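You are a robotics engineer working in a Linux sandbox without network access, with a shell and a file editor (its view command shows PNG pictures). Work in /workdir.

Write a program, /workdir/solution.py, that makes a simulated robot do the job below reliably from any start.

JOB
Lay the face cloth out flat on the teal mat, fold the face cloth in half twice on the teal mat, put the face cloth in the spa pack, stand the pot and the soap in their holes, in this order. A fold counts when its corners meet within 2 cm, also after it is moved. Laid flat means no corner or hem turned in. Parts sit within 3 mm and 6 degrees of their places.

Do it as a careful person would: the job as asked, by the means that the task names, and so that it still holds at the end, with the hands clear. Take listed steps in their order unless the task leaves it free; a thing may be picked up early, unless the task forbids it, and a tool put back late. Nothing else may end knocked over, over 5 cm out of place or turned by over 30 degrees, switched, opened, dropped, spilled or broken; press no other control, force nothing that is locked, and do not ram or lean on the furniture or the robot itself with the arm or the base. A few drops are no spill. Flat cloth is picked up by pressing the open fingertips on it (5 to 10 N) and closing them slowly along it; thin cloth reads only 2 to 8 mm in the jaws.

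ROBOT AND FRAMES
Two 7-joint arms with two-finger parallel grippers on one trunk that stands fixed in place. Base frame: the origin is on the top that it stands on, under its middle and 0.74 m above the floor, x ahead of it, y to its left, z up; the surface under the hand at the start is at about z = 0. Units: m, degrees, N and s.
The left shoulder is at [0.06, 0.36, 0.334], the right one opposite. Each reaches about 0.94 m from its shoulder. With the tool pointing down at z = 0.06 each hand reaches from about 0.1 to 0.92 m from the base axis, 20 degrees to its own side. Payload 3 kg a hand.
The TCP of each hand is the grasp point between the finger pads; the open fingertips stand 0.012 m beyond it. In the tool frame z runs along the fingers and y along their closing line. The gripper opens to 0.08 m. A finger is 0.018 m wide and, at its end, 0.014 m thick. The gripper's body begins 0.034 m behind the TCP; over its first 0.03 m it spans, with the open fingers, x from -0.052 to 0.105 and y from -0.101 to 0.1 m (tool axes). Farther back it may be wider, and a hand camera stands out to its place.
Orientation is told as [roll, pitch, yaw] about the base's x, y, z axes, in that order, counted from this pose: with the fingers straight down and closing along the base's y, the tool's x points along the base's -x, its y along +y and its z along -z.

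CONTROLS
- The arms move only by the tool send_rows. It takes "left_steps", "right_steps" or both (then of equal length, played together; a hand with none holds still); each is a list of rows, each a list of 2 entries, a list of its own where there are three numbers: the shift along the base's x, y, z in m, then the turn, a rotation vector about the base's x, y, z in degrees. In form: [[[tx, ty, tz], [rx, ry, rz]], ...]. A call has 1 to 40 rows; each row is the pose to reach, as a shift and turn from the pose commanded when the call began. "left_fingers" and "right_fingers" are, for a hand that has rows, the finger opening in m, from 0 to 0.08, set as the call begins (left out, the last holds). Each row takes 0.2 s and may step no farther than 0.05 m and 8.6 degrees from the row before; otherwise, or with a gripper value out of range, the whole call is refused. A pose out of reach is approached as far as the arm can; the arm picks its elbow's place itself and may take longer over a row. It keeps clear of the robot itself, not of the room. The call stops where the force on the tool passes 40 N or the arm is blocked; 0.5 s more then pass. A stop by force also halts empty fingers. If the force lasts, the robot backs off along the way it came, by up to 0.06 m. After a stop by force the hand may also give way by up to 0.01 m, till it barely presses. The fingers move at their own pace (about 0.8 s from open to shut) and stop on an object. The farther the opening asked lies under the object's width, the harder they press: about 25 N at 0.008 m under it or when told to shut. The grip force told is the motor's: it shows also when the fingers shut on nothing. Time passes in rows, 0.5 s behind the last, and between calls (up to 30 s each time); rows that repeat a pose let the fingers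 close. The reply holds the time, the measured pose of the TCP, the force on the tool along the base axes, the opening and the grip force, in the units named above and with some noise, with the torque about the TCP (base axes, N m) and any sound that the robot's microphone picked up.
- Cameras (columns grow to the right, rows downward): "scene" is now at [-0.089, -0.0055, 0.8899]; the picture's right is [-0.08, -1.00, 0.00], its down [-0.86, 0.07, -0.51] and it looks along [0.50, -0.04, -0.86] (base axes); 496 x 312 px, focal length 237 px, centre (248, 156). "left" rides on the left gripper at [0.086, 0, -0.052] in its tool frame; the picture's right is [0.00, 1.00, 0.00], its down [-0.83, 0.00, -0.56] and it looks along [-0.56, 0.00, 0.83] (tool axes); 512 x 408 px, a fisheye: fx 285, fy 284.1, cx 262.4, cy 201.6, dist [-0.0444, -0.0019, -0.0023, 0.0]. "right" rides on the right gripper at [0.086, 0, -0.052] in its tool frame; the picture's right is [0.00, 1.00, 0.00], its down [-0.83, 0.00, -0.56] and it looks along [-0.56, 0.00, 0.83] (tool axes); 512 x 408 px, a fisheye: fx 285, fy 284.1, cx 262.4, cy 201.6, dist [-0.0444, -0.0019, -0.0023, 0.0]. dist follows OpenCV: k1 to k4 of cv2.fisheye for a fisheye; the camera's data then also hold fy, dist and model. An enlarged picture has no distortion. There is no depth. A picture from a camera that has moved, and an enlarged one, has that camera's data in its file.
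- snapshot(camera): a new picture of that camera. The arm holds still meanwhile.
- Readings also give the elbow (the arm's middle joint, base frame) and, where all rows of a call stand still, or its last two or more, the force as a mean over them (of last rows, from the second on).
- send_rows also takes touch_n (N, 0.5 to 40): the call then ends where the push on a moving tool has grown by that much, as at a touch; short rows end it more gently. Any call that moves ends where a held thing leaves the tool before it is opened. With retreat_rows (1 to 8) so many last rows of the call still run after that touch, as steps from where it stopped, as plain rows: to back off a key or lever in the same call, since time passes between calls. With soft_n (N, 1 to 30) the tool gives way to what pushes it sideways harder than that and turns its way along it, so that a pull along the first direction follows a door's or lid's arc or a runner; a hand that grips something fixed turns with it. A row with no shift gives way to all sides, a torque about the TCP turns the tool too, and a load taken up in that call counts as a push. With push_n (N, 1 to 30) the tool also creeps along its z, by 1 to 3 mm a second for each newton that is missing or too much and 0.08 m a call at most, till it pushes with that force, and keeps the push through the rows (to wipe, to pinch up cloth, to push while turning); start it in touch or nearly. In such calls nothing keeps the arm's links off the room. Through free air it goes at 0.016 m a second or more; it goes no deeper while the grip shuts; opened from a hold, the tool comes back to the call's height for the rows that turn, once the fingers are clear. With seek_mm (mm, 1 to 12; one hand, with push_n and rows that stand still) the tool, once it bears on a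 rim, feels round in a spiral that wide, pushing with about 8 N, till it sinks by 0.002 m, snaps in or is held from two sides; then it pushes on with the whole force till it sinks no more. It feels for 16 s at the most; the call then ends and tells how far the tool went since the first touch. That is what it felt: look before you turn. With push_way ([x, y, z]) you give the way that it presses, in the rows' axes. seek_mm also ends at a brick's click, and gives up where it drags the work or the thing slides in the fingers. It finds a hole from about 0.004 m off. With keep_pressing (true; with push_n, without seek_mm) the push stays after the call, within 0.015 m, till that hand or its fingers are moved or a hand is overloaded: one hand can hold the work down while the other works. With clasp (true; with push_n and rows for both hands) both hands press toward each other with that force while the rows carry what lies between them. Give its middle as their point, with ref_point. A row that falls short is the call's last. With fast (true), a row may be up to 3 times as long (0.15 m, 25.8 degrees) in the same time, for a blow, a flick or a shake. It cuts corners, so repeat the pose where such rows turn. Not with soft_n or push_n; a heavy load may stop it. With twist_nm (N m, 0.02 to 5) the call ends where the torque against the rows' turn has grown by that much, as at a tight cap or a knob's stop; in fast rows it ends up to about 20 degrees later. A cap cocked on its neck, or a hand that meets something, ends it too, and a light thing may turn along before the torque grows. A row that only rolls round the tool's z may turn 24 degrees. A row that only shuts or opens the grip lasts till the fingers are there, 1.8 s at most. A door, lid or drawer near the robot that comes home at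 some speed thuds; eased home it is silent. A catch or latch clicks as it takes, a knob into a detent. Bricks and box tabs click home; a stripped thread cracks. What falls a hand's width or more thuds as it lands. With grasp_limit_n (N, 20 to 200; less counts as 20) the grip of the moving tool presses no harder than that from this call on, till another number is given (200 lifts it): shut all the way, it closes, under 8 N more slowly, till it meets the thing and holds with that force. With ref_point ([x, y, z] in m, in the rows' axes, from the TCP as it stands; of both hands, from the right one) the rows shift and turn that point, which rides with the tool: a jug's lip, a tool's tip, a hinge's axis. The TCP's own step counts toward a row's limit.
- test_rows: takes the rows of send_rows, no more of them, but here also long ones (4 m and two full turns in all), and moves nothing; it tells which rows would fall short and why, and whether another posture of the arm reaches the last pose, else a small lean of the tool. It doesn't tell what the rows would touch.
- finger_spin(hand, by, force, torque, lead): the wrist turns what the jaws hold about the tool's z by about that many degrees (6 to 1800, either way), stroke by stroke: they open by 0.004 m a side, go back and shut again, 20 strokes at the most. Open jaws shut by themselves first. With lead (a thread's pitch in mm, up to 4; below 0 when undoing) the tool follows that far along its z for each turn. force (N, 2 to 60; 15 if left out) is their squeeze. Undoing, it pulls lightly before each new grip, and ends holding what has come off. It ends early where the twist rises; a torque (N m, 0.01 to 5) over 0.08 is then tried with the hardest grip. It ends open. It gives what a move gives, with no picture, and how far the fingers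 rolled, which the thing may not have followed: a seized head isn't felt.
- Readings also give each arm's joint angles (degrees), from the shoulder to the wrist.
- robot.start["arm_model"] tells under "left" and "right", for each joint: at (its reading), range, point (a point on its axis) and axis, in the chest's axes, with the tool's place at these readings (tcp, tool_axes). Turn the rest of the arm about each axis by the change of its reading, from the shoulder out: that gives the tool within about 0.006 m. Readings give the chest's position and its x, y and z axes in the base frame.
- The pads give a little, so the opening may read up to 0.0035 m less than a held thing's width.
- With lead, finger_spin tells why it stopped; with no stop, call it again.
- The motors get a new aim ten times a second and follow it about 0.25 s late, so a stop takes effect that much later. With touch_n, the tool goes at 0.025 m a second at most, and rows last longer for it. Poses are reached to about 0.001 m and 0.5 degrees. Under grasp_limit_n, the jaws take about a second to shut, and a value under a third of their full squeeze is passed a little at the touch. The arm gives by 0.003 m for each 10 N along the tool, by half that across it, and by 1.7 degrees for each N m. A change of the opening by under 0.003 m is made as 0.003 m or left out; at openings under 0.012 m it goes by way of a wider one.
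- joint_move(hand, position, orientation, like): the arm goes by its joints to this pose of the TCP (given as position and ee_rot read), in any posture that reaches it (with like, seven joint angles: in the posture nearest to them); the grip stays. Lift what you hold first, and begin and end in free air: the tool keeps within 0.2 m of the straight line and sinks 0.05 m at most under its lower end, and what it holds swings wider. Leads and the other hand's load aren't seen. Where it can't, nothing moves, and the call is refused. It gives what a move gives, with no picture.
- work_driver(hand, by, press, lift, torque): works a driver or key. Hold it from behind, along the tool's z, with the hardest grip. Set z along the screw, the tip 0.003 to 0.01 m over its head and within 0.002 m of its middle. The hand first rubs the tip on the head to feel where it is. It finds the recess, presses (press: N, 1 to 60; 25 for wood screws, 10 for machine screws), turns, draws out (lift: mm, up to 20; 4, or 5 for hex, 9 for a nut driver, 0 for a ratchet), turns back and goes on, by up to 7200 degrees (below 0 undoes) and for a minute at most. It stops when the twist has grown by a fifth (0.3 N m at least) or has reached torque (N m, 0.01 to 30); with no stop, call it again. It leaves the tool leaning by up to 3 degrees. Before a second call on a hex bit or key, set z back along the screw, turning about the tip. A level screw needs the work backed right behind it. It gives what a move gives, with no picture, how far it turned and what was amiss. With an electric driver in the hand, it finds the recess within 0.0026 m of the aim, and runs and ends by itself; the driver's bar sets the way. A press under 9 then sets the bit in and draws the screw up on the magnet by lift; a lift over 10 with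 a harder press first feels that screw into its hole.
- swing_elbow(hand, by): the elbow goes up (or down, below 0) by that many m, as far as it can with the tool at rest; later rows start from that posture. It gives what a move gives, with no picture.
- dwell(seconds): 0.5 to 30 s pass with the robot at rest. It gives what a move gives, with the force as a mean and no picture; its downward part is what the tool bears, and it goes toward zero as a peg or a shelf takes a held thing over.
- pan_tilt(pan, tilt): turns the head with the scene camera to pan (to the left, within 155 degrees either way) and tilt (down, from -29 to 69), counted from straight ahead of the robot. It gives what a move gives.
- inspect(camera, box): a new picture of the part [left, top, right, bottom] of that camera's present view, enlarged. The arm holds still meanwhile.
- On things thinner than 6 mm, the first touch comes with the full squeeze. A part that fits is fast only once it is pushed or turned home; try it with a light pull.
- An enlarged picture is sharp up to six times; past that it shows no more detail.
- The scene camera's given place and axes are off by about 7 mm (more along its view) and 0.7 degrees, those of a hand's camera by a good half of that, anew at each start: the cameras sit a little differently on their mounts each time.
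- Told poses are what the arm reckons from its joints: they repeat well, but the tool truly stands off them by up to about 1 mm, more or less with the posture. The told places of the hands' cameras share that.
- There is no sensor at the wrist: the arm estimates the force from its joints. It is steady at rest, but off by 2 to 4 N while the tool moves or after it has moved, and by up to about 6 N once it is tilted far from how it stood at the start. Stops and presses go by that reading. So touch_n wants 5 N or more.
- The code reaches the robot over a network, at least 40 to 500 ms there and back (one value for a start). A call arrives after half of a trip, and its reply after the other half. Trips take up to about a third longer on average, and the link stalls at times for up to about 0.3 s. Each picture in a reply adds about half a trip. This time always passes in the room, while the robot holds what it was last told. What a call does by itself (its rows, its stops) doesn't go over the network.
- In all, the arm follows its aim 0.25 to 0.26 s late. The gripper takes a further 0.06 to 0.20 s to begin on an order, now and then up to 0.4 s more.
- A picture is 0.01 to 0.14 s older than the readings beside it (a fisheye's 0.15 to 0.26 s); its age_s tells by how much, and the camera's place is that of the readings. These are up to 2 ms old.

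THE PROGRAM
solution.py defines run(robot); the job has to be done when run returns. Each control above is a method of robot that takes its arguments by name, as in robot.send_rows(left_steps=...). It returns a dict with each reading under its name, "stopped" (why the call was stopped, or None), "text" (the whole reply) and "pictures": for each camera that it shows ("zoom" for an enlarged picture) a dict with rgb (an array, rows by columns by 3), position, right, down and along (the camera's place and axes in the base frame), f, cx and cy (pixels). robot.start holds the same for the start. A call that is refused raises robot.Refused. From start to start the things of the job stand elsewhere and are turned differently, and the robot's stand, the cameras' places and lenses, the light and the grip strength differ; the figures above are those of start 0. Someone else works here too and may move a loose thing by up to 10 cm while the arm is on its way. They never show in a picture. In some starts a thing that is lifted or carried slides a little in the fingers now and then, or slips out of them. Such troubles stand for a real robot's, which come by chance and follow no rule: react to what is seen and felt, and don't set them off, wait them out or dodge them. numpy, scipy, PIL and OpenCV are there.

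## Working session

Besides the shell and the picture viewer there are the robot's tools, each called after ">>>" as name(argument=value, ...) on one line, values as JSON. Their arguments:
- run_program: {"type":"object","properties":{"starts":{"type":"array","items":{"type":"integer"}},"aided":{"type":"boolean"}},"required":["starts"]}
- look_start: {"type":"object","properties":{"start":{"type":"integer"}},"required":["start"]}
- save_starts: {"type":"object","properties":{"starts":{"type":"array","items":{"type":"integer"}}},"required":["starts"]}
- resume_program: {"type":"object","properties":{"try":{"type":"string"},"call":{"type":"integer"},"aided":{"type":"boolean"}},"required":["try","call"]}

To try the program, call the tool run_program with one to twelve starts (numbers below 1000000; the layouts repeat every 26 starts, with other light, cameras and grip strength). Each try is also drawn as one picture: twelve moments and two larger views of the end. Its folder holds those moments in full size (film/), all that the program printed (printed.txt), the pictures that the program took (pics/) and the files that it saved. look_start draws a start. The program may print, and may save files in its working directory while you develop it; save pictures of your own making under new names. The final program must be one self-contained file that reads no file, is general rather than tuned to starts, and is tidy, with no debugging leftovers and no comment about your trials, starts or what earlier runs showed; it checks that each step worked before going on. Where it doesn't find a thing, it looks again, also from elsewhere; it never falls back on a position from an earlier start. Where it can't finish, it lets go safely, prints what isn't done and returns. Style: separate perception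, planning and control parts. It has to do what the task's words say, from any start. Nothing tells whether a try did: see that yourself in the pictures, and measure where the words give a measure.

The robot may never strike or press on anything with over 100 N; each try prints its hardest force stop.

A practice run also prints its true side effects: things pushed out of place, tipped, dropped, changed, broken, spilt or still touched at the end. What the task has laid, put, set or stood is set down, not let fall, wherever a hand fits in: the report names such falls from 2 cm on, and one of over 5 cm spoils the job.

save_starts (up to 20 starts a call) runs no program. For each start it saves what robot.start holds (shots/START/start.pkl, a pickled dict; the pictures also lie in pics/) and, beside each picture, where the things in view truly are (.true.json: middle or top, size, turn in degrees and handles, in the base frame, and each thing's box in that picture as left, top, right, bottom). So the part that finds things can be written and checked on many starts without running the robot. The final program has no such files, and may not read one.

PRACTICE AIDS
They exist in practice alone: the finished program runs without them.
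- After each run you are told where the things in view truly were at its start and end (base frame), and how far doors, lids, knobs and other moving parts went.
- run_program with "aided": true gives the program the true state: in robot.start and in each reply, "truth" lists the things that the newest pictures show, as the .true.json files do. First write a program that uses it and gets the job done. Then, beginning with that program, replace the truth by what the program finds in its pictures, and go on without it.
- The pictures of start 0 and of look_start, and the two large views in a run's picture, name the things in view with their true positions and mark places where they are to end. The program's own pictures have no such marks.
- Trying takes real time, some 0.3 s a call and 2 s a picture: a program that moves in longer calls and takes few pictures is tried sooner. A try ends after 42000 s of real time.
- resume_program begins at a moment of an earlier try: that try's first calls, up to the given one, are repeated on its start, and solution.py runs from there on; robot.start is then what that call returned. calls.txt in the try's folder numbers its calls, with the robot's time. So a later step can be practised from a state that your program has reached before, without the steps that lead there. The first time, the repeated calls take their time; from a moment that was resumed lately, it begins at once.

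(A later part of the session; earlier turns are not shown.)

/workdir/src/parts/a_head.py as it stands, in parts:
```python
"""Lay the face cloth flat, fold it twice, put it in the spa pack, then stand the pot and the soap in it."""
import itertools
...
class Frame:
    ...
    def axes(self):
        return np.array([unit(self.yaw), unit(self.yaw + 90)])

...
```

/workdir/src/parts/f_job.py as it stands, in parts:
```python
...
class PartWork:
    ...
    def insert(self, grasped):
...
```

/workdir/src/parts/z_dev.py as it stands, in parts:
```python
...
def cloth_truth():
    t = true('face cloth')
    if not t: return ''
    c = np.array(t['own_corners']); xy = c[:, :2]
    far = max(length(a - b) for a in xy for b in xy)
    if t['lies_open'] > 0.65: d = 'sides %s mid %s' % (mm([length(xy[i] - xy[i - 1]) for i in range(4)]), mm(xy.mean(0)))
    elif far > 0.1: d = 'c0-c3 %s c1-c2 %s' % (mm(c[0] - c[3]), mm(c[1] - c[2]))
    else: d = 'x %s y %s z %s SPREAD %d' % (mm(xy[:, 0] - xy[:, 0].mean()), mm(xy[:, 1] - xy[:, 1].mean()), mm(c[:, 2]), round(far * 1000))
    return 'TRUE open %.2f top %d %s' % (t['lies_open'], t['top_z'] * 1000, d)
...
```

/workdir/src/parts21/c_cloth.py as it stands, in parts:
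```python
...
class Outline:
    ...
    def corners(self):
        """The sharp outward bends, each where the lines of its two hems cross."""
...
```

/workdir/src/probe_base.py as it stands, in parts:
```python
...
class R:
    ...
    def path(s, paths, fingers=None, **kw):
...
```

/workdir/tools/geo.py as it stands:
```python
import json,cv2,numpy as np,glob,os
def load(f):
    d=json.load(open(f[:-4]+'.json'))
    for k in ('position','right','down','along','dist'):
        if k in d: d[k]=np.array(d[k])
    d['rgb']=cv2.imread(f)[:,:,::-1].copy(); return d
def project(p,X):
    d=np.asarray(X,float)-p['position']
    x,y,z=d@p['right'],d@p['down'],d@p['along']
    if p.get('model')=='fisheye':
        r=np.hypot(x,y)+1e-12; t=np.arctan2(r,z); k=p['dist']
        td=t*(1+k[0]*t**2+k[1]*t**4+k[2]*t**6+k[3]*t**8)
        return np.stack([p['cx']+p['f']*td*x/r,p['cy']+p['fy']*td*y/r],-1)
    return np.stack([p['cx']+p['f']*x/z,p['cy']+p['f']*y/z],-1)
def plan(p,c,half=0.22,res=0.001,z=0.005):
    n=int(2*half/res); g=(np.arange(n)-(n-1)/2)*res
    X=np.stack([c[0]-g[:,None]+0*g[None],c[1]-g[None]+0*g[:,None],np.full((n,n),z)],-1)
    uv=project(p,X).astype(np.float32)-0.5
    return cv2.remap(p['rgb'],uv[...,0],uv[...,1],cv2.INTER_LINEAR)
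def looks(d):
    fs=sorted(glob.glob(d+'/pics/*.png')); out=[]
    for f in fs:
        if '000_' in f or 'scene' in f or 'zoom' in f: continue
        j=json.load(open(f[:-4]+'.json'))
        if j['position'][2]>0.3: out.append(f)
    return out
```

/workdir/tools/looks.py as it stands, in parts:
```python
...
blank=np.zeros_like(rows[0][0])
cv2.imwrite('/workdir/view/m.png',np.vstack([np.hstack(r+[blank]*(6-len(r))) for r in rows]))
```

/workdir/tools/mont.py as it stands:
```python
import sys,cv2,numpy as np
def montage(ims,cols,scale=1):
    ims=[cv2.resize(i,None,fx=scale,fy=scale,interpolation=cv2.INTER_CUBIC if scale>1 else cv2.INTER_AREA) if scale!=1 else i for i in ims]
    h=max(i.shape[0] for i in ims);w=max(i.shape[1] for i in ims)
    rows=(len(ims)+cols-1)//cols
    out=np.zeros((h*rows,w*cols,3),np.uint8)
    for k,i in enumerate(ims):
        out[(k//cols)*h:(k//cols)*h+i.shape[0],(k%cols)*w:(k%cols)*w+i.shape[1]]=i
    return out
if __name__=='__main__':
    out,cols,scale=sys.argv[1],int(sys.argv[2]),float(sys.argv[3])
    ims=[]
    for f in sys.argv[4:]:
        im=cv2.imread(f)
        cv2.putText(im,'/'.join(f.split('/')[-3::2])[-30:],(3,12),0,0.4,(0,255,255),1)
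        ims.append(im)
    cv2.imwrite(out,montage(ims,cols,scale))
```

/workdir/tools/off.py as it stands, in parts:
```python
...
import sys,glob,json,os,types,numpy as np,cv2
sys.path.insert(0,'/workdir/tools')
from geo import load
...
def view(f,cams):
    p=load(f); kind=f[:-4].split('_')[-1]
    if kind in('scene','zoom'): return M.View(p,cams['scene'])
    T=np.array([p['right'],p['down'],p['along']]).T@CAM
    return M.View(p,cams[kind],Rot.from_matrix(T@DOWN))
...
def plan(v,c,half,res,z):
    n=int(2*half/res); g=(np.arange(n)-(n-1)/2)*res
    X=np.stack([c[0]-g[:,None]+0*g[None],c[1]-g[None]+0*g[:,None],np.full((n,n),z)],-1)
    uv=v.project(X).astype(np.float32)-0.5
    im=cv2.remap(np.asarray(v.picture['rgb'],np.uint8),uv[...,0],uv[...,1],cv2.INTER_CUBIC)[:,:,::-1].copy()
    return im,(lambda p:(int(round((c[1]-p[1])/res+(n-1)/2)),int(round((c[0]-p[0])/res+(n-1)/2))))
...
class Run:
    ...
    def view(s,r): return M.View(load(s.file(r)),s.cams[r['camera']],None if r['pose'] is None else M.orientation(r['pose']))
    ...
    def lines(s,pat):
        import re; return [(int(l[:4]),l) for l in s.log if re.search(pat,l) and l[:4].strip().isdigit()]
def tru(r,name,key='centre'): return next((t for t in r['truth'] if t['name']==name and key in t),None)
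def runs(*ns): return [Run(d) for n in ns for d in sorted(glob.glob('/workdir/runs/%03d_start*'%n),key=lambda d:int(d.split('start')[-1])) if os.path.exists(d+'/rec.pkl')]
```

```bash
cd /workdir; for s in 6 7 8 9 10 12; do echo "=== $s"; grep -E "RES|VAR|SETBACK|ERROR|DEVERR|jog touched|END" runs/022_start$s/log.txt | grep -v "does not sit" | sed -E 's/area [0-9.]+ //; s/TRUE open [0-9.]+ //' | cut -c1-190; done
```

```text
=== 6
  40   78.3 SETBACK a pose is out of reach
  42   80.8 SETBACK a pose is out of reach
  68  140.3 RES flat top 8 sides [296, 294, 300, 296] mid [482, -4]
  72  151.0 VAR tilt 0
  79  162.4 RES fold1 size [308, 158] ledge x+ 0 y- 5 y+ 0 w [137, 145] top 35 c0-c3 [1, -302, 3] c1-c2 [1, -298, 7]
  92  187.9 RES fold2 size [158, 152] ledge x+ 22 y- 24 y+ 0 top 64 x [1, 8, 1, -9] y [-23, -16, 6, 34] z [6, 13, 40, 46] SPREAD 59
  99  201.7 RES jog v size [159, 149] ledge x+ 21 y- 22 y+ 0 top 64 x [-3, 7, 2, -7] y [-20, -17, 4, 33] z [6, 13, 40, 46] SPREAD 53
 120  240.4 RES stow size [162, 150] ledge x+ 14 y- 28 y+ 0 off [-5, -12] top 64 x [3, 2, -5, 0] y [4, -20, -24, 39] z [7, 10, 55, 63] SPREAD 63
 244  490.9 RES flat top 8 sides [302, 297, 298, 298] mid [493, -12]
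 248  501.6 VAR tilt 35
 255  514.1 RES fold1 size [307, 155] ledge x+ 0 y- 4 y+ 4 w [149, 148] top 20 c0-c3 [0, 303, -5] c1-c2 [-4, 300, -2]
 268  540.2 RES fold2 size [162, 151] ledge x+ 12 y- 16 y+ 0 top 40 x [4, -7, -5, 6] y [-12, 7, 2, 3] z [20, 21, 3, 7] SPREAD 22
 289  577.9 RES stow size [154, 146] ledge x+ 9 y- 7 y+ 0 off [-4, -9] top 47 x [-1, -6, 3, 2] y [-24, -1, 34, -7] z [10, 30, 7, 7] SPREAD 58
 333  643.2 RES seated pot True TRUE [634, 438] 93.0 tilt 0 foot 0.008 [ 0.3 -0.2]
 371  705.6 RES seated soap True TRUE [549, 451] 81.0 tilt 0 foot 0.008 [-0.9 -0.7]
 372  708.8 END real 4961 s
=== 7
 147  262.4 SETBACK the cloth does not lie flat
 210  370.4 RES flat top 7 sides [299, 300, 296, 298] mid [492, 5]
 214  380.6 VAR tilt 55
 221  392.6 RES fold1 size [302, 159] ledge x+ 0 y- 0 y+ 4 w [148, 145] top 31 c0-c3 [-6, -1, -6] c1-c2 [-8, -2, -7]
 234  415.5 RES fold2 size [161, 150] ledge x+ 0 y- 31 y+ 0 top 56 x [-3, -7, 1, 8] y [45, -35, -33, 23] z [42, 3, 10, 52] SPREAD 80
 255  447.8 RES stow size [166, 150] ledge x+ 0 y- 23 y+ 0 off [-4, -18] top 61 x [2, -8, -6, 10] y [33, -7, -54, 26] z [31, 7, 7, 42] SPREAD 87
 287  511.8 SETBACK the fingers lost their hold
 293  517.7 SETBACK stopped in row 6 (right hand): the held thing left the tool; the commanded pose is now the measured one
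 297  525.8 SETBACK a pose is out of reach
 300  536.7 SETBACK a pose is out of reach
 327  565.7 SETBACK the pot has moved
 353  601.8 SETBACK a pose is out of reach
 356  612.5 SETBACK a pose is out of reach
 385  651.9 SETBACK a pose is out of reach
 388  662.5 SETBACK a pose is out of reach
 414  699.4 SETBACK a pose is out of reach
 417  710.8 SETBACK a pose is out of reach
 457  764.0 RES seated soap True TRUE [544, 441] 91.0 tilt 0 foot 0.008 [-0.7 -1.8]
 470  797.4 END real 5294 s
=== 8
  64   99.2 RES flat top 9 sides [297, 298, 298, 300] mid [490, 8]
  68  107.8 VAR tilt 55
  75  119.3 RES fold1 size [310, 161] ledge x+ 0 y- 0 y+ 6 w [145, 150] top 29 c0-c3 [-8, 3, -4] c1-c2 [-10, 0, -1]
  88  141.8 RES fold2 size [165, 161] ledge x+ 14 y- 18 y+ 0 top 42 x [-5, -2, 10, -4] y [2, 7, 9, -19] z [21, 3, 5, 12] SPREAD 31
  95  153.9 RES jog v size [162, 161] ledge x+ 11 y- 16 y+ 0 top 42 x [-2, -2, 8, -5] y [0, 6, 10, -17] z [20, 3, 5, 12] SPREAD 30
 116  185.3 RES stow size [163, 153] ledge x+ 7 y- 15 y+ 0 off [0, -6] top 50 x [1, 0, 4, -7] y [11, -6, 4, -10] z [32, 7, 11, 22] SPREAD 22
 207  344.8 RES flat top 8 sides [302, 298, 295, 296] mid [503, 1]
 211  354.4 VAR tilt 0
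 218  365.1 RES fold1 size [309, 161] ledge x+ 0 y- 4 y+ 8 w [146, 148] top 37 c0-c3 [3, 302, 0] c1-c2 [0, 300, -2]
 231  386.6 RES fold2 size [162, 158] ledge x+ 12 y- 17 y+ 0 top 50 x [-3, 4, 6, -7] y [4, -13, 4, 6] z [24, 12, 4, 3] SPREAD 22
 252  419.8 RES stow size [155, 154] ledge x+ 9 y- 12 y+ 0 off [1, -7] top 46 x [-1, 2, 5, -7] y [-1, -19, -4, 25] z [26, 7, 7, 7] SPREAD 45
 318  538.4 RES flat top 9 sides [293, 294, 300, 299] mid [484, 3]
 322  547.5 VAR tilt 35
 329  559.6 RES fold1 size [314, 159] ledge x+ 0 y- 10 y+ 0 w [147, 143] top 29 c0-c3 [0, -301, 0] c1-c2 [-2, -300, 2]
 342  580.5 RES fold2 size [161, 155] ledge x+ 4 y- 21 y+ 0 top 50 x [-3, -2, 3, 2] y [-13, -5, -4, 22] z [3, 9, 35, 29] SPREAD 35
 349  594.3 RES jog y size [158, 155] ledge x+ 5 y- 19 y+ 0 top 49 x [-4, -2, 4, 2] y [-10, -6, -6, 20] z [3, 9, 34, 29] SPREAD 31
 370  626.3 RES stow size [156, 150] ledge x+ 0 y- 28 y+ 0 off [-1, -11] top 80 x [10, -3, -8, 2] y [44, -7, -34, -2] z [7, 7, 43, 48] SPREAD 80
 414  681.3 RES seated pot True TRUE [622, 445] -35.0 tilt 0 foot 0.008 [-1.4 -0.9]
 454  734.0 RES seated soap True TRUE [543, 446] -93.0 tilt 0 foot 0.008 [-2.  -0.7]
 455  736.2 END real 5190 s
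=== 9
  65  111.3 SETBACK the fingers lost their hold
 111  201.0 RES flat top 8 sides [302, 300, 296, 292] mid [494, -5]
 115  210.0 VAR tilt 0
 122  220.5 RES fold1 size [307, 153] ledge x+ 0 y- 0 y+ 6 w [148, 150] top 18 c0-c3 [16, -5, 0] c1-c2 [13, -3, 2]
 135  242.1 RES fold2 size [156, 140] ledge x+ 0 y- 31 y+ 0 top 51 x [8, 8, -6, -8] y [-41, 34, 48, -40] z [3, 32, 31, 3] SPREAD 90
 156  276.2 RES stow size [157, 142] ledge x+ 0 y- 23 y+ 0 off [-3, -10] top 56 x [6, 9, -2, -13] y [-50, 40, 46, -38] z [18, 39, 35, 7] SPREAD 96
 216  396.2 SETBACK the fingers caught too little of the cloth
 278  507.3 RES flat top 7 sides [299, 297, 303, 297] mid [515, -6]
 282  516.8 VAR tilt 35
 289  528.1 RES fold1 size [311, 151] ledge x+ 0 y- 0 y+ 8 w [140, 144] top 36 c0-c3 [1, -301, -1] c1-c2 [-2, -300, 0]
 302  550.5 RES fold2 size [159, 157] ledge x+ 14 y- 9 y+ 0 top 38 x [11, 1, -10, -2] y [4, 15, -3, -15] z [7, 3, 19, 6] SPREAD 30
 309  564.9 RES jog y size [158, 156] ledge x+ 13 y- 6 y+ 0 top 37 x [11, 1, -9, -2] y [3, 14, -4, -14] z [7, 3, 19, 4] SPREAD 28
 330  597.9 RES stow size [155, 151] ledge x+ 7 y- 0 y+ 0 off [1, -1] top 47 x [11, -7, 0, -3] y [12, 2, -6, -8] z [11, 7, 34, 10] SPREAD 24
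 363  634.2 SETBACK the pot has moved
 410  698.9 RES seated pot True TRUE [618, 446] 99.0 tilt 0 foot 0.008 [ 0.2 -1.8]
 448  753.9 RES seated soap True TRUE [529, 441] -87.0 tilt 0 foot 0.008 [ 0.4 -1.1]
 461  789.8 END real 5503 s
=== 10
  74  126.0 RES flat top 10 sides [298, 294, 295, 300] mid [499, -11]
  78  134.6 VAR tilt 35
  85  145.0 RES fold1 size [308, 160] ledge x+ 0 y- 0 y+ 4 w [147, 150] top 17 c0-c3 [4, 3, -5] c1-c2 [-7, 2, -3]
  98  166.6 RES fold2 size [167, 154] ledge x+ 4 y- 23 y+ 0 top 38 x [4, -2, 5, -6] y [8, 8, 8, -22] z [23, 3, 8, 7] SPREAD 32
 119  199.1 RES stow size [155, 147] ledge x+ 0 y- 11 y+ 0 off [-1, 3] top 50 x [9, -13, 6, -3] y [6, 3, 4, -12] z [35, 7, 13, 7] SPREAD 22
 148  250.5 SETBACK a pose is out of reach
 188  321.6 RES flat top 8 sides [296, 297, 301, 298] mid [521, -19]
 194  335.3 VAR tilt 55
 201  346.8 RES fold1 size [309, 154] ledge x+ 0 y- 5 y+ 0 w [146, 140] top 36 c0-c3 [1, 302, -4] c1-c2 [-3, 299, 1]
 214  368.4 RES fold2 size [165, 149] ledge x+ 4 y- 27 y+ 0 top 55 x [4, -1, -4, 2] y [-15, 15, -5, 4] z [22, 23, 3, 10] SPREAD 30
 221  382.2 RES jog y size [162, 149] ledge x+ 4 y- 26 y+ 0 top 55 x [4, -1, -4, 1] y [-14, 14, -5, 4] z [19, 23, 3, 10] SPREAD 28
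 242  415.0 RES stow size [157, 148] ledge x+ 0 y- 20 y+ 0 off [-2, -5] top 71 x [2, 6, -6, -1] y [-23, 7, 26, -10] z [8, 44, 6, 8] SPREAD 50
 295  510.2 RES flat top 7 sides [298, 294, 302, 300] mid [503, -5]
 299  518.8 VAR tilt 0
 306  528.9 RES fold1 size [310, 155] ledge x+ 0 y- 7 y+ 0 w [150, 148] top 18 c0-c3 [15, 6, 3] c1-c2 [9, 6, 6]
 319  549.8 RES fold2 size [163, 152] ledge x+ 4 y- 27 y+ 0 top 36 x [5, 4, -4, -5] y [-14, 3, -3, 14] z [10, 8, 3, 22] SPREAD 30
 326  558.8 RES jog x size [164, 151] ledge x+ 4 y- 28 y+ 0 top 35 x [5, 4, -4, -4] y [-14, 4, -3, 14] z [9, 8, 3, 22] SPREAD 29
 333  572.5 RES jog y size [159, 153] ledge x+ 4 y- 25 y+ 0 top 32 x [3, 4, -3, -3] y [-13, 3, -4, 13] z [4, 8, 3, 22] SPREAD 27
 354  606.2 RES stow size [157, 148] ledge x+ 0 y- 28 y+ 0 off [1, -5] top 53 x [2, -2, -6, 5] y [-13, -6, 3, 16] z [13, 12, 7, 35] SPREAD 29
 381  633.4 SETBACK the pot has moved
 426  690.1 RES seated pot True TRUE [622, 442] 76.0 tilt 0 foot 0.008 [-0.4 -1.3]
 462  733.1 RES seated soap True TRUE [534, 449] -95.0 tilt 0 foot 0.008 [ 0.5 -0.7]
 475  765.9 END real 5023 s
=== 12
  72  138.5 RES flat top 7 sides [298, 296, 301, 302] mid [490, 0]
  76  149.0 VAR tilt 0
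  83  161.0 RES fold1 size [311, 163] ledge x+ 0 y- 0 y+ 6 w [148, 152] top 19 c0-c3 [-9, 6, -1] c1-c2 [-16, 4, 0]
  96  185.5 RES fold2 size [162, 159] ledge x+ 14 y- 15 y+ 0 top 40 x [-3, -6, 9, 2] y [4, 7, 4, -15] z [21, 3, 3, 17] SPREAD 23
 103  200.9 RES jog y size [162, 157] ledge x+ 15 y- 12 y+ 0 top 40 x [-3, -6, 9, 2] y [4, 7, 4, -13] z [22, 3, 3, 16] SPREAD 22
 124  241.3 RES stow size [158, 152] ledge x+ 14 y- 10 y+ 0 off [-1, -8] top 40 x [-2, -8, 8, 4] y [0, 28, -8, -21] z [21, 7, 7, 11] SPREAD 50
 203  402.0 RES flat top 8 sides [302, 297, 298, 300] mid [496, -15]
 207  416.6 VAR tilt 35
 214  430.0 RES fold1 size [312, 151] ledge x+ 0 y- 0 y+ 6 w [140, 146] top 29 c0-c3 [0, -302, 5] c1-c2 [-2, -301, -1]
 224  455.0 SETBACK the fingers caught too little of the cloth
 304  611.0 RES flat top 7 sides [303, 300, 294, 298] mid [508, -19]
 308  624.8 VAR tilt 55
 310  630.3 SETBACK a pose is out of reach
 342  682.8 SETBACK the pot has moved
 387  751.8 RES seated pot True TRUE [626, 446] 115.0 tilt 0 foot 0.008 [0.4 0.2]
 427  813.1 RES seated soap True TRUE [538, 440] 94.0 tilt 0 foot 0.008 [-0.7 -2.1]
 440  849.0 END real 5412 s
```

```bash
cd /workdir; cat > tools/stacks.py <<'EOF'
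"""stacks.py RUN PATTERN [cols]: plan views of the zooms at log lines matching the pattern, with true corners."""
import sys,re; sys.path.insert(0,'/workdir/tools')
from off import *
ims=[]
for R in runs(int(sys.argv[1])):
    for n,l in R.lines(sys.argv[2]):
        r=[r for r in R.rec if r['n']<=n and r['control']=='inspect'][-1]; t=tru(r,'face cloth')
        if not t: continue
        c=np.array(t['centre'][:2]); im,px=plan(R.view(r),c,0.105,0.0007,0.018)
        im=np.clip((im.astype(float)-40)*1.35,0,255).astype(np.uint8)
        for i,q in enumerate(t['own_corners']): cv2.circle(im,px(q),2,(0,255,255),-1); cv2.putText(im,'%d'%i,px(q),0,0.4,(0,255,255),1)
        m=re.search('SPREAD (\d+)',l); cv2.putText(im,'%d:%d %s'%(R.start,n,m.group(1) if m else ''),(3,14),0,0.5,(255,255,255),1); ims.append(im)
k=int(sys.argv[3]) if len(sys.argv)>3 else 6
ims+=[np.zeros_like(ims[0])]*(-len(ims)%k)
cv2.imwrite('/workdir/view/m.png',np.vstack([np.hstack(ims[i:i+k]) for i in range(0,len(ims),k)]))
EOF
python3 tools/stacks.py 22 'RES fold2' 6 2>&1 | tail -3
```

```text
/workdir/tools/stacks.py:12: SyntaxWarning: invalid escape sequence '\d'
  m=re.search('SPREAD (\d+)',l); cv2.putText(im,'%d:%d %s'%(R.start,n,m.group(1) if m else ''),(3,14),0,0.5,(255,255,255),1); ims.append(im)
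```

View /workdir/view/m.png

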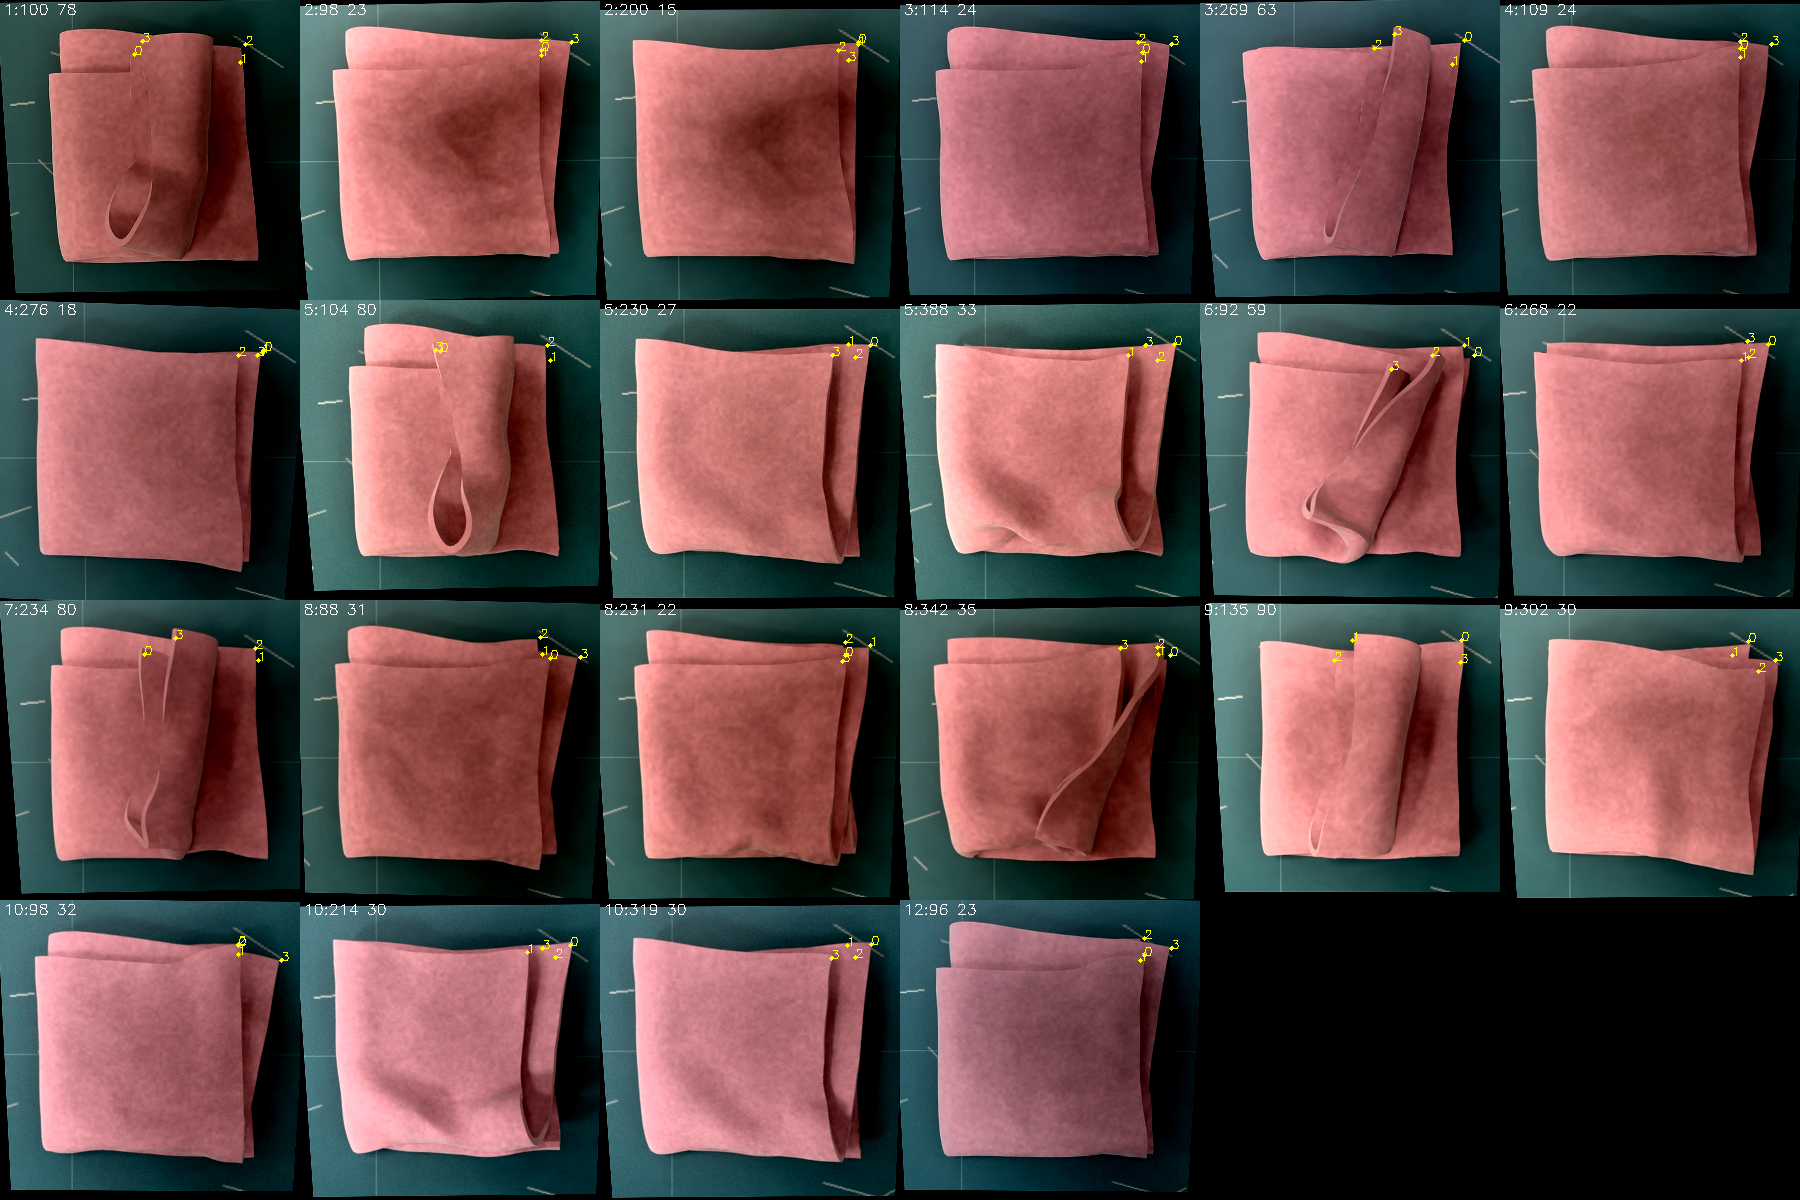

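```bash
cd /workdir; sed -i "s/re.search('SPREAD/re.search(r'SPREAD/" tools/stacks.py; python3 tools/stacks.py 22 'RES stow' 6; grep -hE "RES (fold|stow)" runs/021_start*/log.txt | sed -E 's/area [0-9.]+ //; s/TRUE open [0-9.]+ //' | cut -c13-190; sed -n '/^def first_fold/,/^# ---- the pot/p' src/parts21/d_plan.py; which gcc g++ cc clang tcc; python3 -c "import numba" ; python3 -c "import mujoco"
```

```text
RES fold1 size [312, 162] ledge x+ 0 y- 0 y+ 10 w [148, 151] top 17 c0-c3 [-10, 9, -4] c1-c2 [-9, 4, -4]
RES fold2 size [161, 161] ledge x+ 16 y- 15 y+ 0 top 43 x [-5, -1, 8, 0] y [2, 9, 5, -16] z [22, 3, 6, 13] SPREAD 25
RES stow size [160, 153] ledge x+ 12 y- 10 y+ 0 off [0, -9] top 35 x [-3, -3, 6, 1] y [4, 10, -2, -11] z [23, 7, 8, 13] SPREAD 21
RES fold1 size [311, 162] ledge x+ 0 y- 0 y+ 5 w [147, 152] top 18 c0-c3 [-1, 7, -9] c1-c2 [-10, 6, -2]
RES fold2 size [168, 164] ledge x+ 19 y- 19 y+ 0 top 45 x [-5, 0, 12, -8] y [1, 12, 8, -20] z [19, 3, 6, 5] SPREAD 35
RES stow size [162, 159] ledge x+ 12 y- 17 y+ 0 off [-2, -10] top 38 x [0, 1, 11, -10] y [4, 11, 4, -19] z [23, 7, 9, 7] SPREAD 32
RES fold1 size [314, 162] ledge x+ 0 y- 0 y+ 10 w [148, 150] top 18 c0-c3 [-9, 13, -1] c1-c2 [-3, 9, -4]
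RES fold2 size [164, 159] ledge x+ 12 y- 16 y+ 0 top 39 x [-6, 4, 6, -5] y [2, 14, 5, -19] z [19, 3, 7, 12] SPREAD 34
RES stow size [161, 150] ledge x+ 14 y- 14 y+ 0 off [1, -11] top 49 x [-3, 0, 7, -2] y [4, 10, 2, -15] z [23, 7, 7, 8] SPREAD 25
RES fold1 size [316, 157] ledge x+ 0 y- 0 y+ 17 w [148, 146] top 18 c0-c3 [-10, 19, -2] c1-c2 [17, 15, -4]
RES fold2 size [231, 188] ledge x+ 0 y- 14 y+ 0 top 41 c0-c3 [58, 177, -18] c1-c2 [16, 16, -4]
RES fold1 size [312, 157] ledge x+ 0 y- 0 y+ 12 w [147, 146] top 17 c0-c3 [-8, 13, -1] c1-c2 [11, 13, -3]
RES fold2 size [160, 155] ledge x+ 6 y- 11 y+ 0 top 42 x [-5, 9, -2, -3] y [-2, 15, 1, -15] z [17, 3, 6, 8] SPREAD 32
RES stow size [159, 144] ledge x+ 9 y- 0 y+ 0 off [1, -11] top 49 x [0, -4, 2, 2] y [0, -3, 7, -4] z [29, 7, 12, 11] SPREAD 12
RES fold1 size [319, 152] ledge x+ 0 y- 0 y+ 18 w [149, 148] top 33 c0-c3 [-5, 20, -1] c1-c2 [25, 17, 0]
RES fold2 size [156, 155] ledge x+ 14 y- 4 y+ 0 top 42 x [-3, 14, -10, -2] y [-4, 13, -5, -5] z [19, 3, 3, 13] SPREAD 30
RES stow size [161, 142] ledge x+ 0 y- 5 y+ 0 off [-1, -8] top 43 x [-1, 18, -11, -4] y [-14, 45, -15, -15] z [17, 7, 7, 11] SPREAD 67
RES fold1 size [315, 163] ledge x+ 0 y- 0 y+ 14 w [147, 146] top 17 c0-c3 [-9, 15, 0] c1-c2 [6, 14, -2]
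RES fold2 size [161, 158] ledge x+ 14 y- 12 y+ 0 top 36 x [-7, 7, 3, -4] y [-2, 16, 2, -15] z [19, 4, 5, 11] SPREAD 33
RES stow size [164, 145] ledge x+ 11 y- 7 y+ 0 off [2, -12] top 50 x [-1, 1, 2, -2] y [5, 5, -1, -8] z [27, 7, 10, 11] SPREAD 13
RES fold1 size [315, 160] ledge x+ 0 y- 0 y+ 16 w [147, 147] top 17 c0-c3 [-5, 15, -1] c1-c2 [9, 15, -1]
RES fold2 size [160, 158] ledge x+ 12 y- 11 y+ 0 top 39 x [-4, 7, -1, -2] y [0, 15, 0, -14] z [20, 5, 4, 12] SPREAD 30
RES stow size [161, 147] ledge x+ 8 y- 5 y+ 0 off [4, -11] top 49 x [1, 1, -3, 0] y [4, 4, 0, -7] z [28, 7, 9, 12] SPREAD 11
RES fold1 size [312, 152] ledge x+ 0 y- 0 y+ 15 w [149, 144] top 33 c0-c3 [-4, 15, -1] c1-c2 [25, 12, -1]
RES fold2 size [158, 147] ledge x+ 4 y- 11 y+ 0 top 53 x [5, 9, -15, 2] y [2, 12, -1, -11] z [14, 3, 4, 9] SPREAD 27
RES stow size [153, 153] ledge x+ 4 y- 6 y+ 0 off [2, -15] top 38 x [6, 11, -17, -1] y [0, 15, -5, -9] z [13, 7, 7, 10] SPREAD 34
def first_fold(outline, corners, site):
    """Lift the cloth by the middles of its side hems and lay it down double, the crease nearest."""
    frame = square_frame(corners)
    local = frame.local(corners)
    grips = []
    for side, ahead in ((1, 0.004), (-1, 0.006)):
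        middle = frame.world(local[local[:, 1] * side > 0].mean(0) + (ahead, -side * 0.018))
        out = frame.axes[1] * side
        grips.append(middle - out * max(0.012 - outline.reach(middle, out), 0))
    grip = Hold(*grips, X, True).waypoint
    gap, crease = length(grips[0] - grips[1]), site - X * 0.06
    lift = [at_height(grip, 0.10), at_height(grip, 0.17), abreast(crease + X * 0.19, gap, 0.175)]
    return grip, lift, [abreast(crease + X * ahead, gap, z) for ahead, z in ((0.16, 0.15), (0.03, 0.041), (0, 0.026))]


def second_fold(strip, opening):
    """Take both layers at the strip's left end and turn them over onto its right end."""
    lane = strip.extent(0, 1, 0.12) - 0.06
    inset = 0.004 + opening / 2
    start = strip.frame.world((lane, strip.extent(1, 1, lane) - inset))
    end = strip.frame.world((lane, -strip.extent(1, -1, lane) + inset + opening / 2 + 0.016))
    arc = ((0, 0), (0.03, 0.04), (0.25, 0.09), (0.5, 0.11), (0.75, 0.095), (0.95, 0.06), (1, 0.045))
    grip, *path = solo('left', *[pose(start + (end - start) * share, z, strip.frame.yaw) for share, z in arc])
    return grip, path


def stowing(square, pack, opening):
    """Take all layers at the open end, let them hang, and draw them down into the pack's bay."""
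    lane, inset = 0.012, 0.006 + opening / 2
    frame, bay = square.frame, Frame(pack.world(BAY), nearest_turn(pack.yaw - 90, 0, 180))
    start = inset - square.extent(1, -1, lane)
    grip, *lift = solo('left', *[pose(frame.world((lane, start + ahead)), z, frame.yaw)
                                 for ahead, z in ((0, 0), (0, 0.06), (0.06, 0.14), (0.07, 0.22))])
    end = inset - 0.062
    lay = solo('left', *[pose(bay.world((lane, y)), z, bay.yaw)
                         for y, z in ((0.08, 0.22), (0.08, 0.145), (0.06, 0.12), (end + 0.015, 0.06), (end, 0.05))])
    return grip, lift + lay[:2], lay[2:]


# ---- the pot and the soap ----which: no gcc in (/usr/local/sbin:/usr/local/bin:/usr/sbin:/usr/bin:/sbin:/bin)
which: no g++ in (/usr/local/sbin:/usr/local/bin:/usr/sbin:/usr/bin:/sbin:/bin)
which: no cc in (/usr/local/sbin:/usr/local/bin:/usr/sbin:/usr/bin:/sbin:/bin)
which: no clang in (/usr/local/sbin:/usr/local/bin:/usr/sbin:/usr/bin:/sbin:/bin)
which: no tcc in (/usr/local/sbin:/usr/local/bin:/usr/sbin:/usr/bin:/sbin:/bin)
Traceback (most recent call last):
  File "<string>", line 1, in <module>
    import numba
ModuleNotFoundError: No module named 'numba'
```

View /workdir/view/m.png

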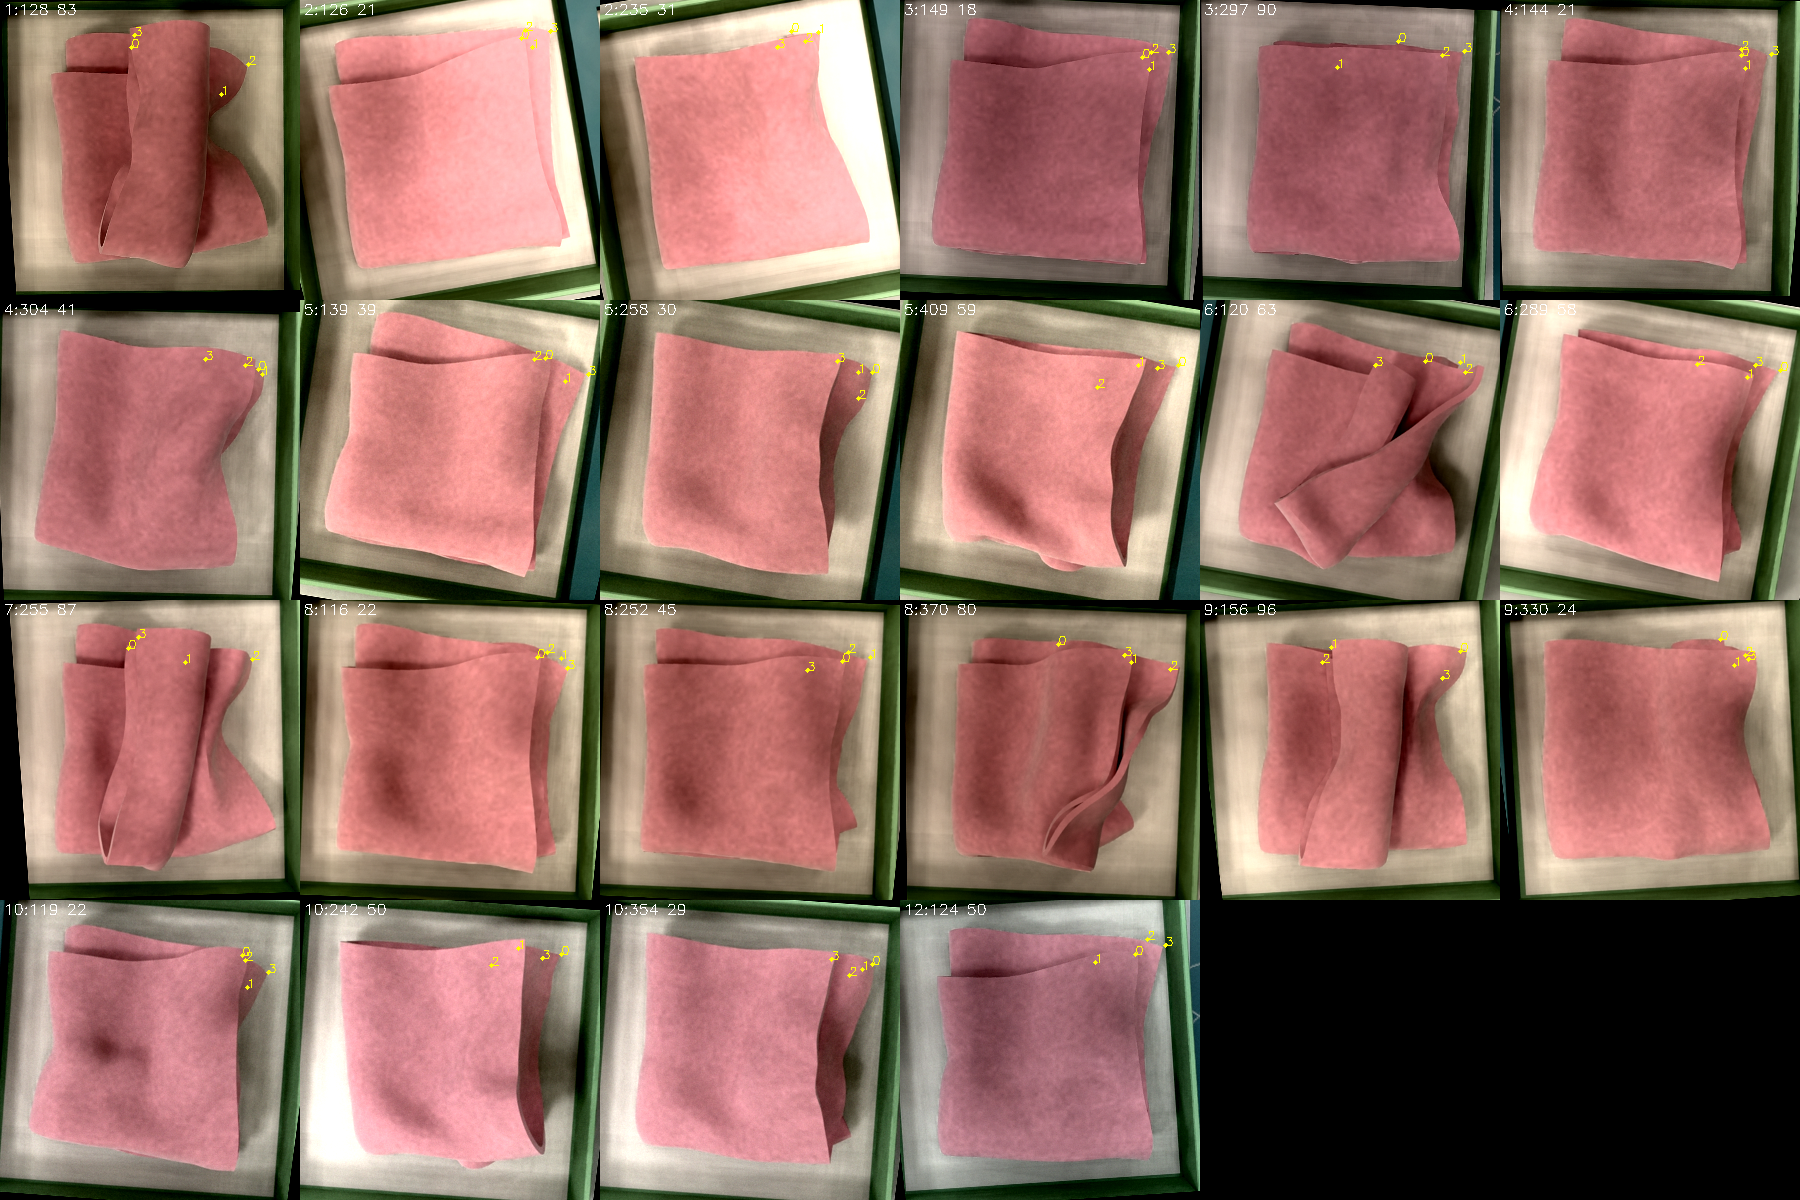

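```bash
cd /workdir; cat > tools/folds.py <<'EOF'
"""folds.py RUN...: fold results by layer (bottom to top), in the stack's own axes."""
import sys,re; sys.path.insert(0,'/workdir/tools')
from off import *
mm=lambda v:np.round(np.asarray(v)*1000).astype(int).tolist()
def cloth(R,n):
    for r in [r for r in R.rec if r['n']<=n][::-1][:4]:
        t=tru(r,'face cloth')
        if t: return np.array(t['own_corners']),t
    return None,None
for R in runs(*map(int,sys.argv[1:])):
    order=None
    for n,l in R.lines('RES (flat|fold|stow|jog)|VAR'):
        if 'VAR' in l: var=l[12:]; continue
        c,t=cloth(R,n)
        if c is None: continue
        if 'RES flat' in l:
            d=c[:,:2]-c[:,:2].mean(0); f=lambda a,b:int(np.argmax(d@(a,b)))
            order=[f(-1,-1),f(1,-1),f(1,1),f(-1,1)]; var=''
        elif 'fold1' in l:
            q=c[order]; print('%s %2d:%3d order %s %-12s top %2d left b-t %s right b-t %s'%(R.d[-11:-8],R.start,n,''.join(map(str,order)),var,t['top_z']*1000,mm((q[3]-q[2])[:2]),mm((q[0]-q[1])[:2])), re.search(r'size \S+ \S+',l).group(0),re.search(r'w \S+ \S+',l).group(0))
        else:
            q=c[order]; q[:,:2]-=q[1,:2]; print('            %-6s top %2d x %s y %s z %s %s'%(l.split()[3],t['top_z']*1000,mm(q[:,0]),mm(q[:,1]),mm(q[:,2]),l[l.find('SPREAD'):][:10]))
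EOF
python3 tools/folds.py 22 | grep -v jog
```

```text
/02  0:116 order 1230 VAR tilt 0   top 18 left b-t [-11, 4] right b-t [-12, 1] size [308, 163] w [147, 153]
/02  1: 87 order 1230 VAR tilt 35  top 19 left b-t [-12, 7] right b-t [-13, 6] size [312, 163] w [151, 151]
            fold2  top 63 x [-13, 0, 2, -7] y [4, 0, 72, 78] z [3, 3, 34, 29] SPREAD 78
            stow   top 63 x [-21, 0, 20, 12] y [19, 0, 80, 82] z [7, 7, 46, 31] SPREAD 83
/02  2: 85 order 1230 VAR tilt 55  top 17 left b-t [-10, 2] right b-t [-10, 2] size [310, 163] w [150, 151]
            fold2  top 41 x [-11, 0, -2, -7] y [0, 0, -21, 0] z [3, 6, 16, 21] SPREAD 23
            stow   top 40 x [-12, 0, -1, -6] y [-5, 0, -17, 3] z [7, 8, 10, 23] SPREAD 21
/02  2:187 order 3012 VAR tilt 0   top 17 left b-t [-10, 8] right b-t [-11, 9] size [311, 156] w [148, 149]
            fold2  top 35 x [-12, 0, -1, -5] y [7, 0, 0, 14] z [3, 7, 16, 21] SPREAD 15
            stow   top 60 x [-11, 0, -1, -7] y [10, 0, -19, -10] z [7, 7, 15, 37] SPREAD 31
/02  3:101 order 1230 VAR tilt 0   top 18 left b-t [-11, 3] right b-t [-14, 0] size [307, 163] w [149, 150]
            fold2  top 41 x [-13, 0, -1, -7] y [-2, 0, -23, -3] z [3, 4, 10, 20] SPREAD 24
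            stow   top 42 x [-12, 0, 0, -3] y [1, 0, -12, 6] z [7, 13, 20, 36] SPREAD 18
/02  3:256 order 1032 VAR tilt 35  top 30 left b-t [-11, 9] right b-t [-17, 10] size [315, 151] w [142, 147]
            fold2  top 53 x [-17, 0, 4, -6] y [8, 0, 49, 63] z [3, 4, 41, 34] SPREAD 63
            stow   top 45 x [-18, 0, -7, -10] y [43, 0, -46, -31] z [7, 7, 10, 26] SPREAD 90
/02  4: 96 order 1230 VAR tilt 35  top 18 left b-t [-7, 4] right b-t [-11, 3] size [307, 165] w [149, 153]
            fold2  top 40 x [-11, 0, -2, -5] y [0, 0, -22, 0] z [3, 3, 7, 21] SPREAD 24
            stow   top 38 x [-13, 0, -3, -4] y [-3, 0, -21, 0] z [7, 7, 7, 27] SPREAD 21
/02  4:263 order 3012 VAR tilt 55  top 32 left b-t [-6, 3] right b-t [-4, 5] size [305, 158] w [145, 147]
            fold2  top 31 x [-4, 0, -2, -4] y [5, 0, 1, 18] z [3, 7, 18, 22] SPREAD 18
            stow   top 58 x [7, 0, -3, 3] y [37, 0, -3, 9] z [7, 7, 18, 42] SPREAD 41
/02  5: 91 order 1230 VAR tilt 55  top 29 left b-t [-8, 3] right b-t [-10, 1] size [304, 161] w [149, 145]
            fold2  top 67 x [-10, 0, -3, -4] y [-2, 0, 78, 75] z [3, 4, 38, 32] SPREAD 80
            stow   top 41 x [-15, 0, -10, 1] y [-22, 0, -38, -8] z [7, 8, 7, 25] SPREAD 39
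/02  5:217 order 2103 VAR tilt 0   top 19 left b-t [-12, -6] right b-t [-10, -6] size [307, 155] w [150, 150]
            fold2  top 35 x [-9, 0, -1, -8] y [-5, 0, -15, 11] z [3, 7, 16, 24] SPREAD 27
            stow   top 57 x [-18, 0, 0, 8] y [0, 0, -10, 15] z [7, 7, 8, 38] SPREAD 30
/02  5:375 order 2301 VAR tilt 35  top 32 left b-t [-12, -8] right b-t [-9, -7] size [310, 151] w [137, 141]
            fold2  top 57 x [-10, 0, 1, -7] y [-8, 0, -20, 12] z [3, 11, 18, 24] SPREAD 33
            stow   top 63 x [-13, 0, 2, 2] y [42, 0, -15, 13] z [6, 7, 8, 40] SPREAD 59
/02  6: 79 order 0123 VAR tilt 0   top 35 left b-t [-8, -2] right b-t [-8, -6] size [308, 158] w [137, 145]
            fold2  top 64 x [-7, 0, -7, -17] y [-7, 0, 22, 51] z [6, 13, 40, 46] SPREAD 59
            stow   top 64 x [1, 0, -7, -2] y [24, 0, -4, 59] z [7, 10, 55, 63] SPREAD 63
/02  6:255 order 2301 VAR tilt 35  top 20 left b-t [-15, -4] right b-t [-11, -1] size [307, 155] w [149, 148]
            fold2  top 40 x [-11, 0, -2, -13] y [-1, 0, -15, 4] z [3, 7, 20, 21] SPREAD 22
            stow   top 47 x [1, 0, -3, -8] y [41, 0, -17, 6] z [7, 7, 10, 30] SPREAD 58
/02  7:221 order 1230 VAR tilt 55  top 31 left b-t [-6, -1] right b-t [-8, -2] size [302, 159] w [148, 145]
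            fold2  top 56 x [-8, 0, 7, -4] y [-2, 0, 56, 78] z [3, 10, 52, 42] SPREAD 80
            stow   top 61 x [-2, 0, 16, 8] y [47, 0, 80, 87] z [7, 7, 42, 31] SPREAD 87
/02  8: 75 order 1230 VAR tilt 55  top 29 left b-t [-8, 3] right b-t [-10, 0] size [310, 161] w [145, 150]
            fold2  top 42 x [-12, 0, -14, -15] y [-2, 0, -28, -7] z [3, 5, 12, 21] SPREAD 31
            stow   top 50 x [-4, 0, -11, -3] y [-10, 0, -14, 7] z [7, 11, 22, 32] SPREAD 22
/02  8:218 order 3210 VAR tilt 0   top 37 left b-t [-11, 6] right b-t [-14, 4] size [309, 161] w [146, 148]
            fold2  top 50 x [-13, 0, -2, -9] y [2, 0, -17, 0] z [3, 4, 12, 24] SPREAD 22
            stow   top 46 x [-12, 0, -3, -6] y [29, 0, -15, 4] z [7, 7, 7, 26] SPREAD 45
/02  8:329 order 0123 VAR tilt 35  top 29 left b-t [-3, -7] right b-t [-1, -8] size [314, 159] w [147, 143]
            fold2  top 50 x [-1, 0, 5, 4] y [-8, 0, 1, 27] z [3, 9, 35, 29] SPREAD 35
            stow   top 80 x [13, 0, -5, 5] y [51, 0, -27, 5] z [7, 7, 43, 48] SPREAD 80
/02  9:122 order 3012 VAR tilt 0   top 18 left b-t [-13, 3] right b-t [-16, 5] size [307, 153] w [148, 150]
            fold2  top 51 x [-16, 0, 0, -14] y [1, 0, 76, 89] z [3, 3, 32, 31] SPREAD 90
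            stow   top 56 x [-19, 0, 3, -8] y [12, 0, 90, 96] z [7, 18, 39, 35] SPREAD 96
/02  9:289 order 1032 VAR tilt 35  top 36 left b-t [-8, 11] right b-t [-11, 12] size [311, 151] w [140, 144]
            fold2  top 38 x [-10, 0, -13, -21] y [11, 0, -19, -7] z [3, 7, 6, 19] SPREAD 30
            stow   top 47 x [-18, 0, -14, -11] y [-10, 0, -20, -18] z [7, 11, 10, 34] SPREAD 24
022 10: 85 order 1230 VAR tilt 35  top 17 left b-t [4, 3] right b-t [-7, 2] size [308, 160] w [147, 150]
            fold2  top 38 x [-7, 0, -11, -1] y [0, 0, -30, 0] z [3, 8, 7, 23] SPREAD 32
            stow   top 50 x [-19, 0, -9, 3] y [-1, 0, -16, 2] z [7, 13, 7, 35] SPREAD 22
022 10:201 order 2301 VAR tilt 55  top 36 left b-t [-9, -10] right b-t [-5, -7] size [309, 154] w [146, 140]
            fold2  top 55 x [-6, 0, 2, -3] y [-9, 0, -19, 11] z [3, 10, 22, 23] SPREAD 30
            stow   top 71 x [-5, 0, 3, 7] y [36, 0, -13, 17] z [6, 8, 8, 44] SPREAD 50
022 10:306 order 2103 VAR tilt 0   top 18 left b-t [-15, -6] right b-t [-9, -6] size [310, 155] w [150, 148]
            fold2  top 36 x [-8, 0, 1, -9] y [-6, 0, -17, 11] z [3, 8, 10, 22] SPREAD 30
            stow   top 53 x [-4, 0, 4, 7] y [9, 0, -7, 22] z [7, 12, 13, 35] SPREAD 29
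022 12: 83 order 1230 VAR tilt 0   top 19 left b-t [-9, 6] right b-t [-16, 4] size [311, 163] w [148, 152]
            fold2  top 40 x [-15, 0, -7, -12] y [3, 0, -19, 0] z [3, 3, 17, 21] SPREAD 23
            stow   top 40 x [-16, 0, -4, -10] y [36, 0, -13, 8] z [7, 7, 11, 21] SPREAD 50
022 12:214 order 1032 VAR tilt 35  top 29 left b-t [-9, 7] right b-t [-11, 8] size [312, 151] w [140, 146]
```

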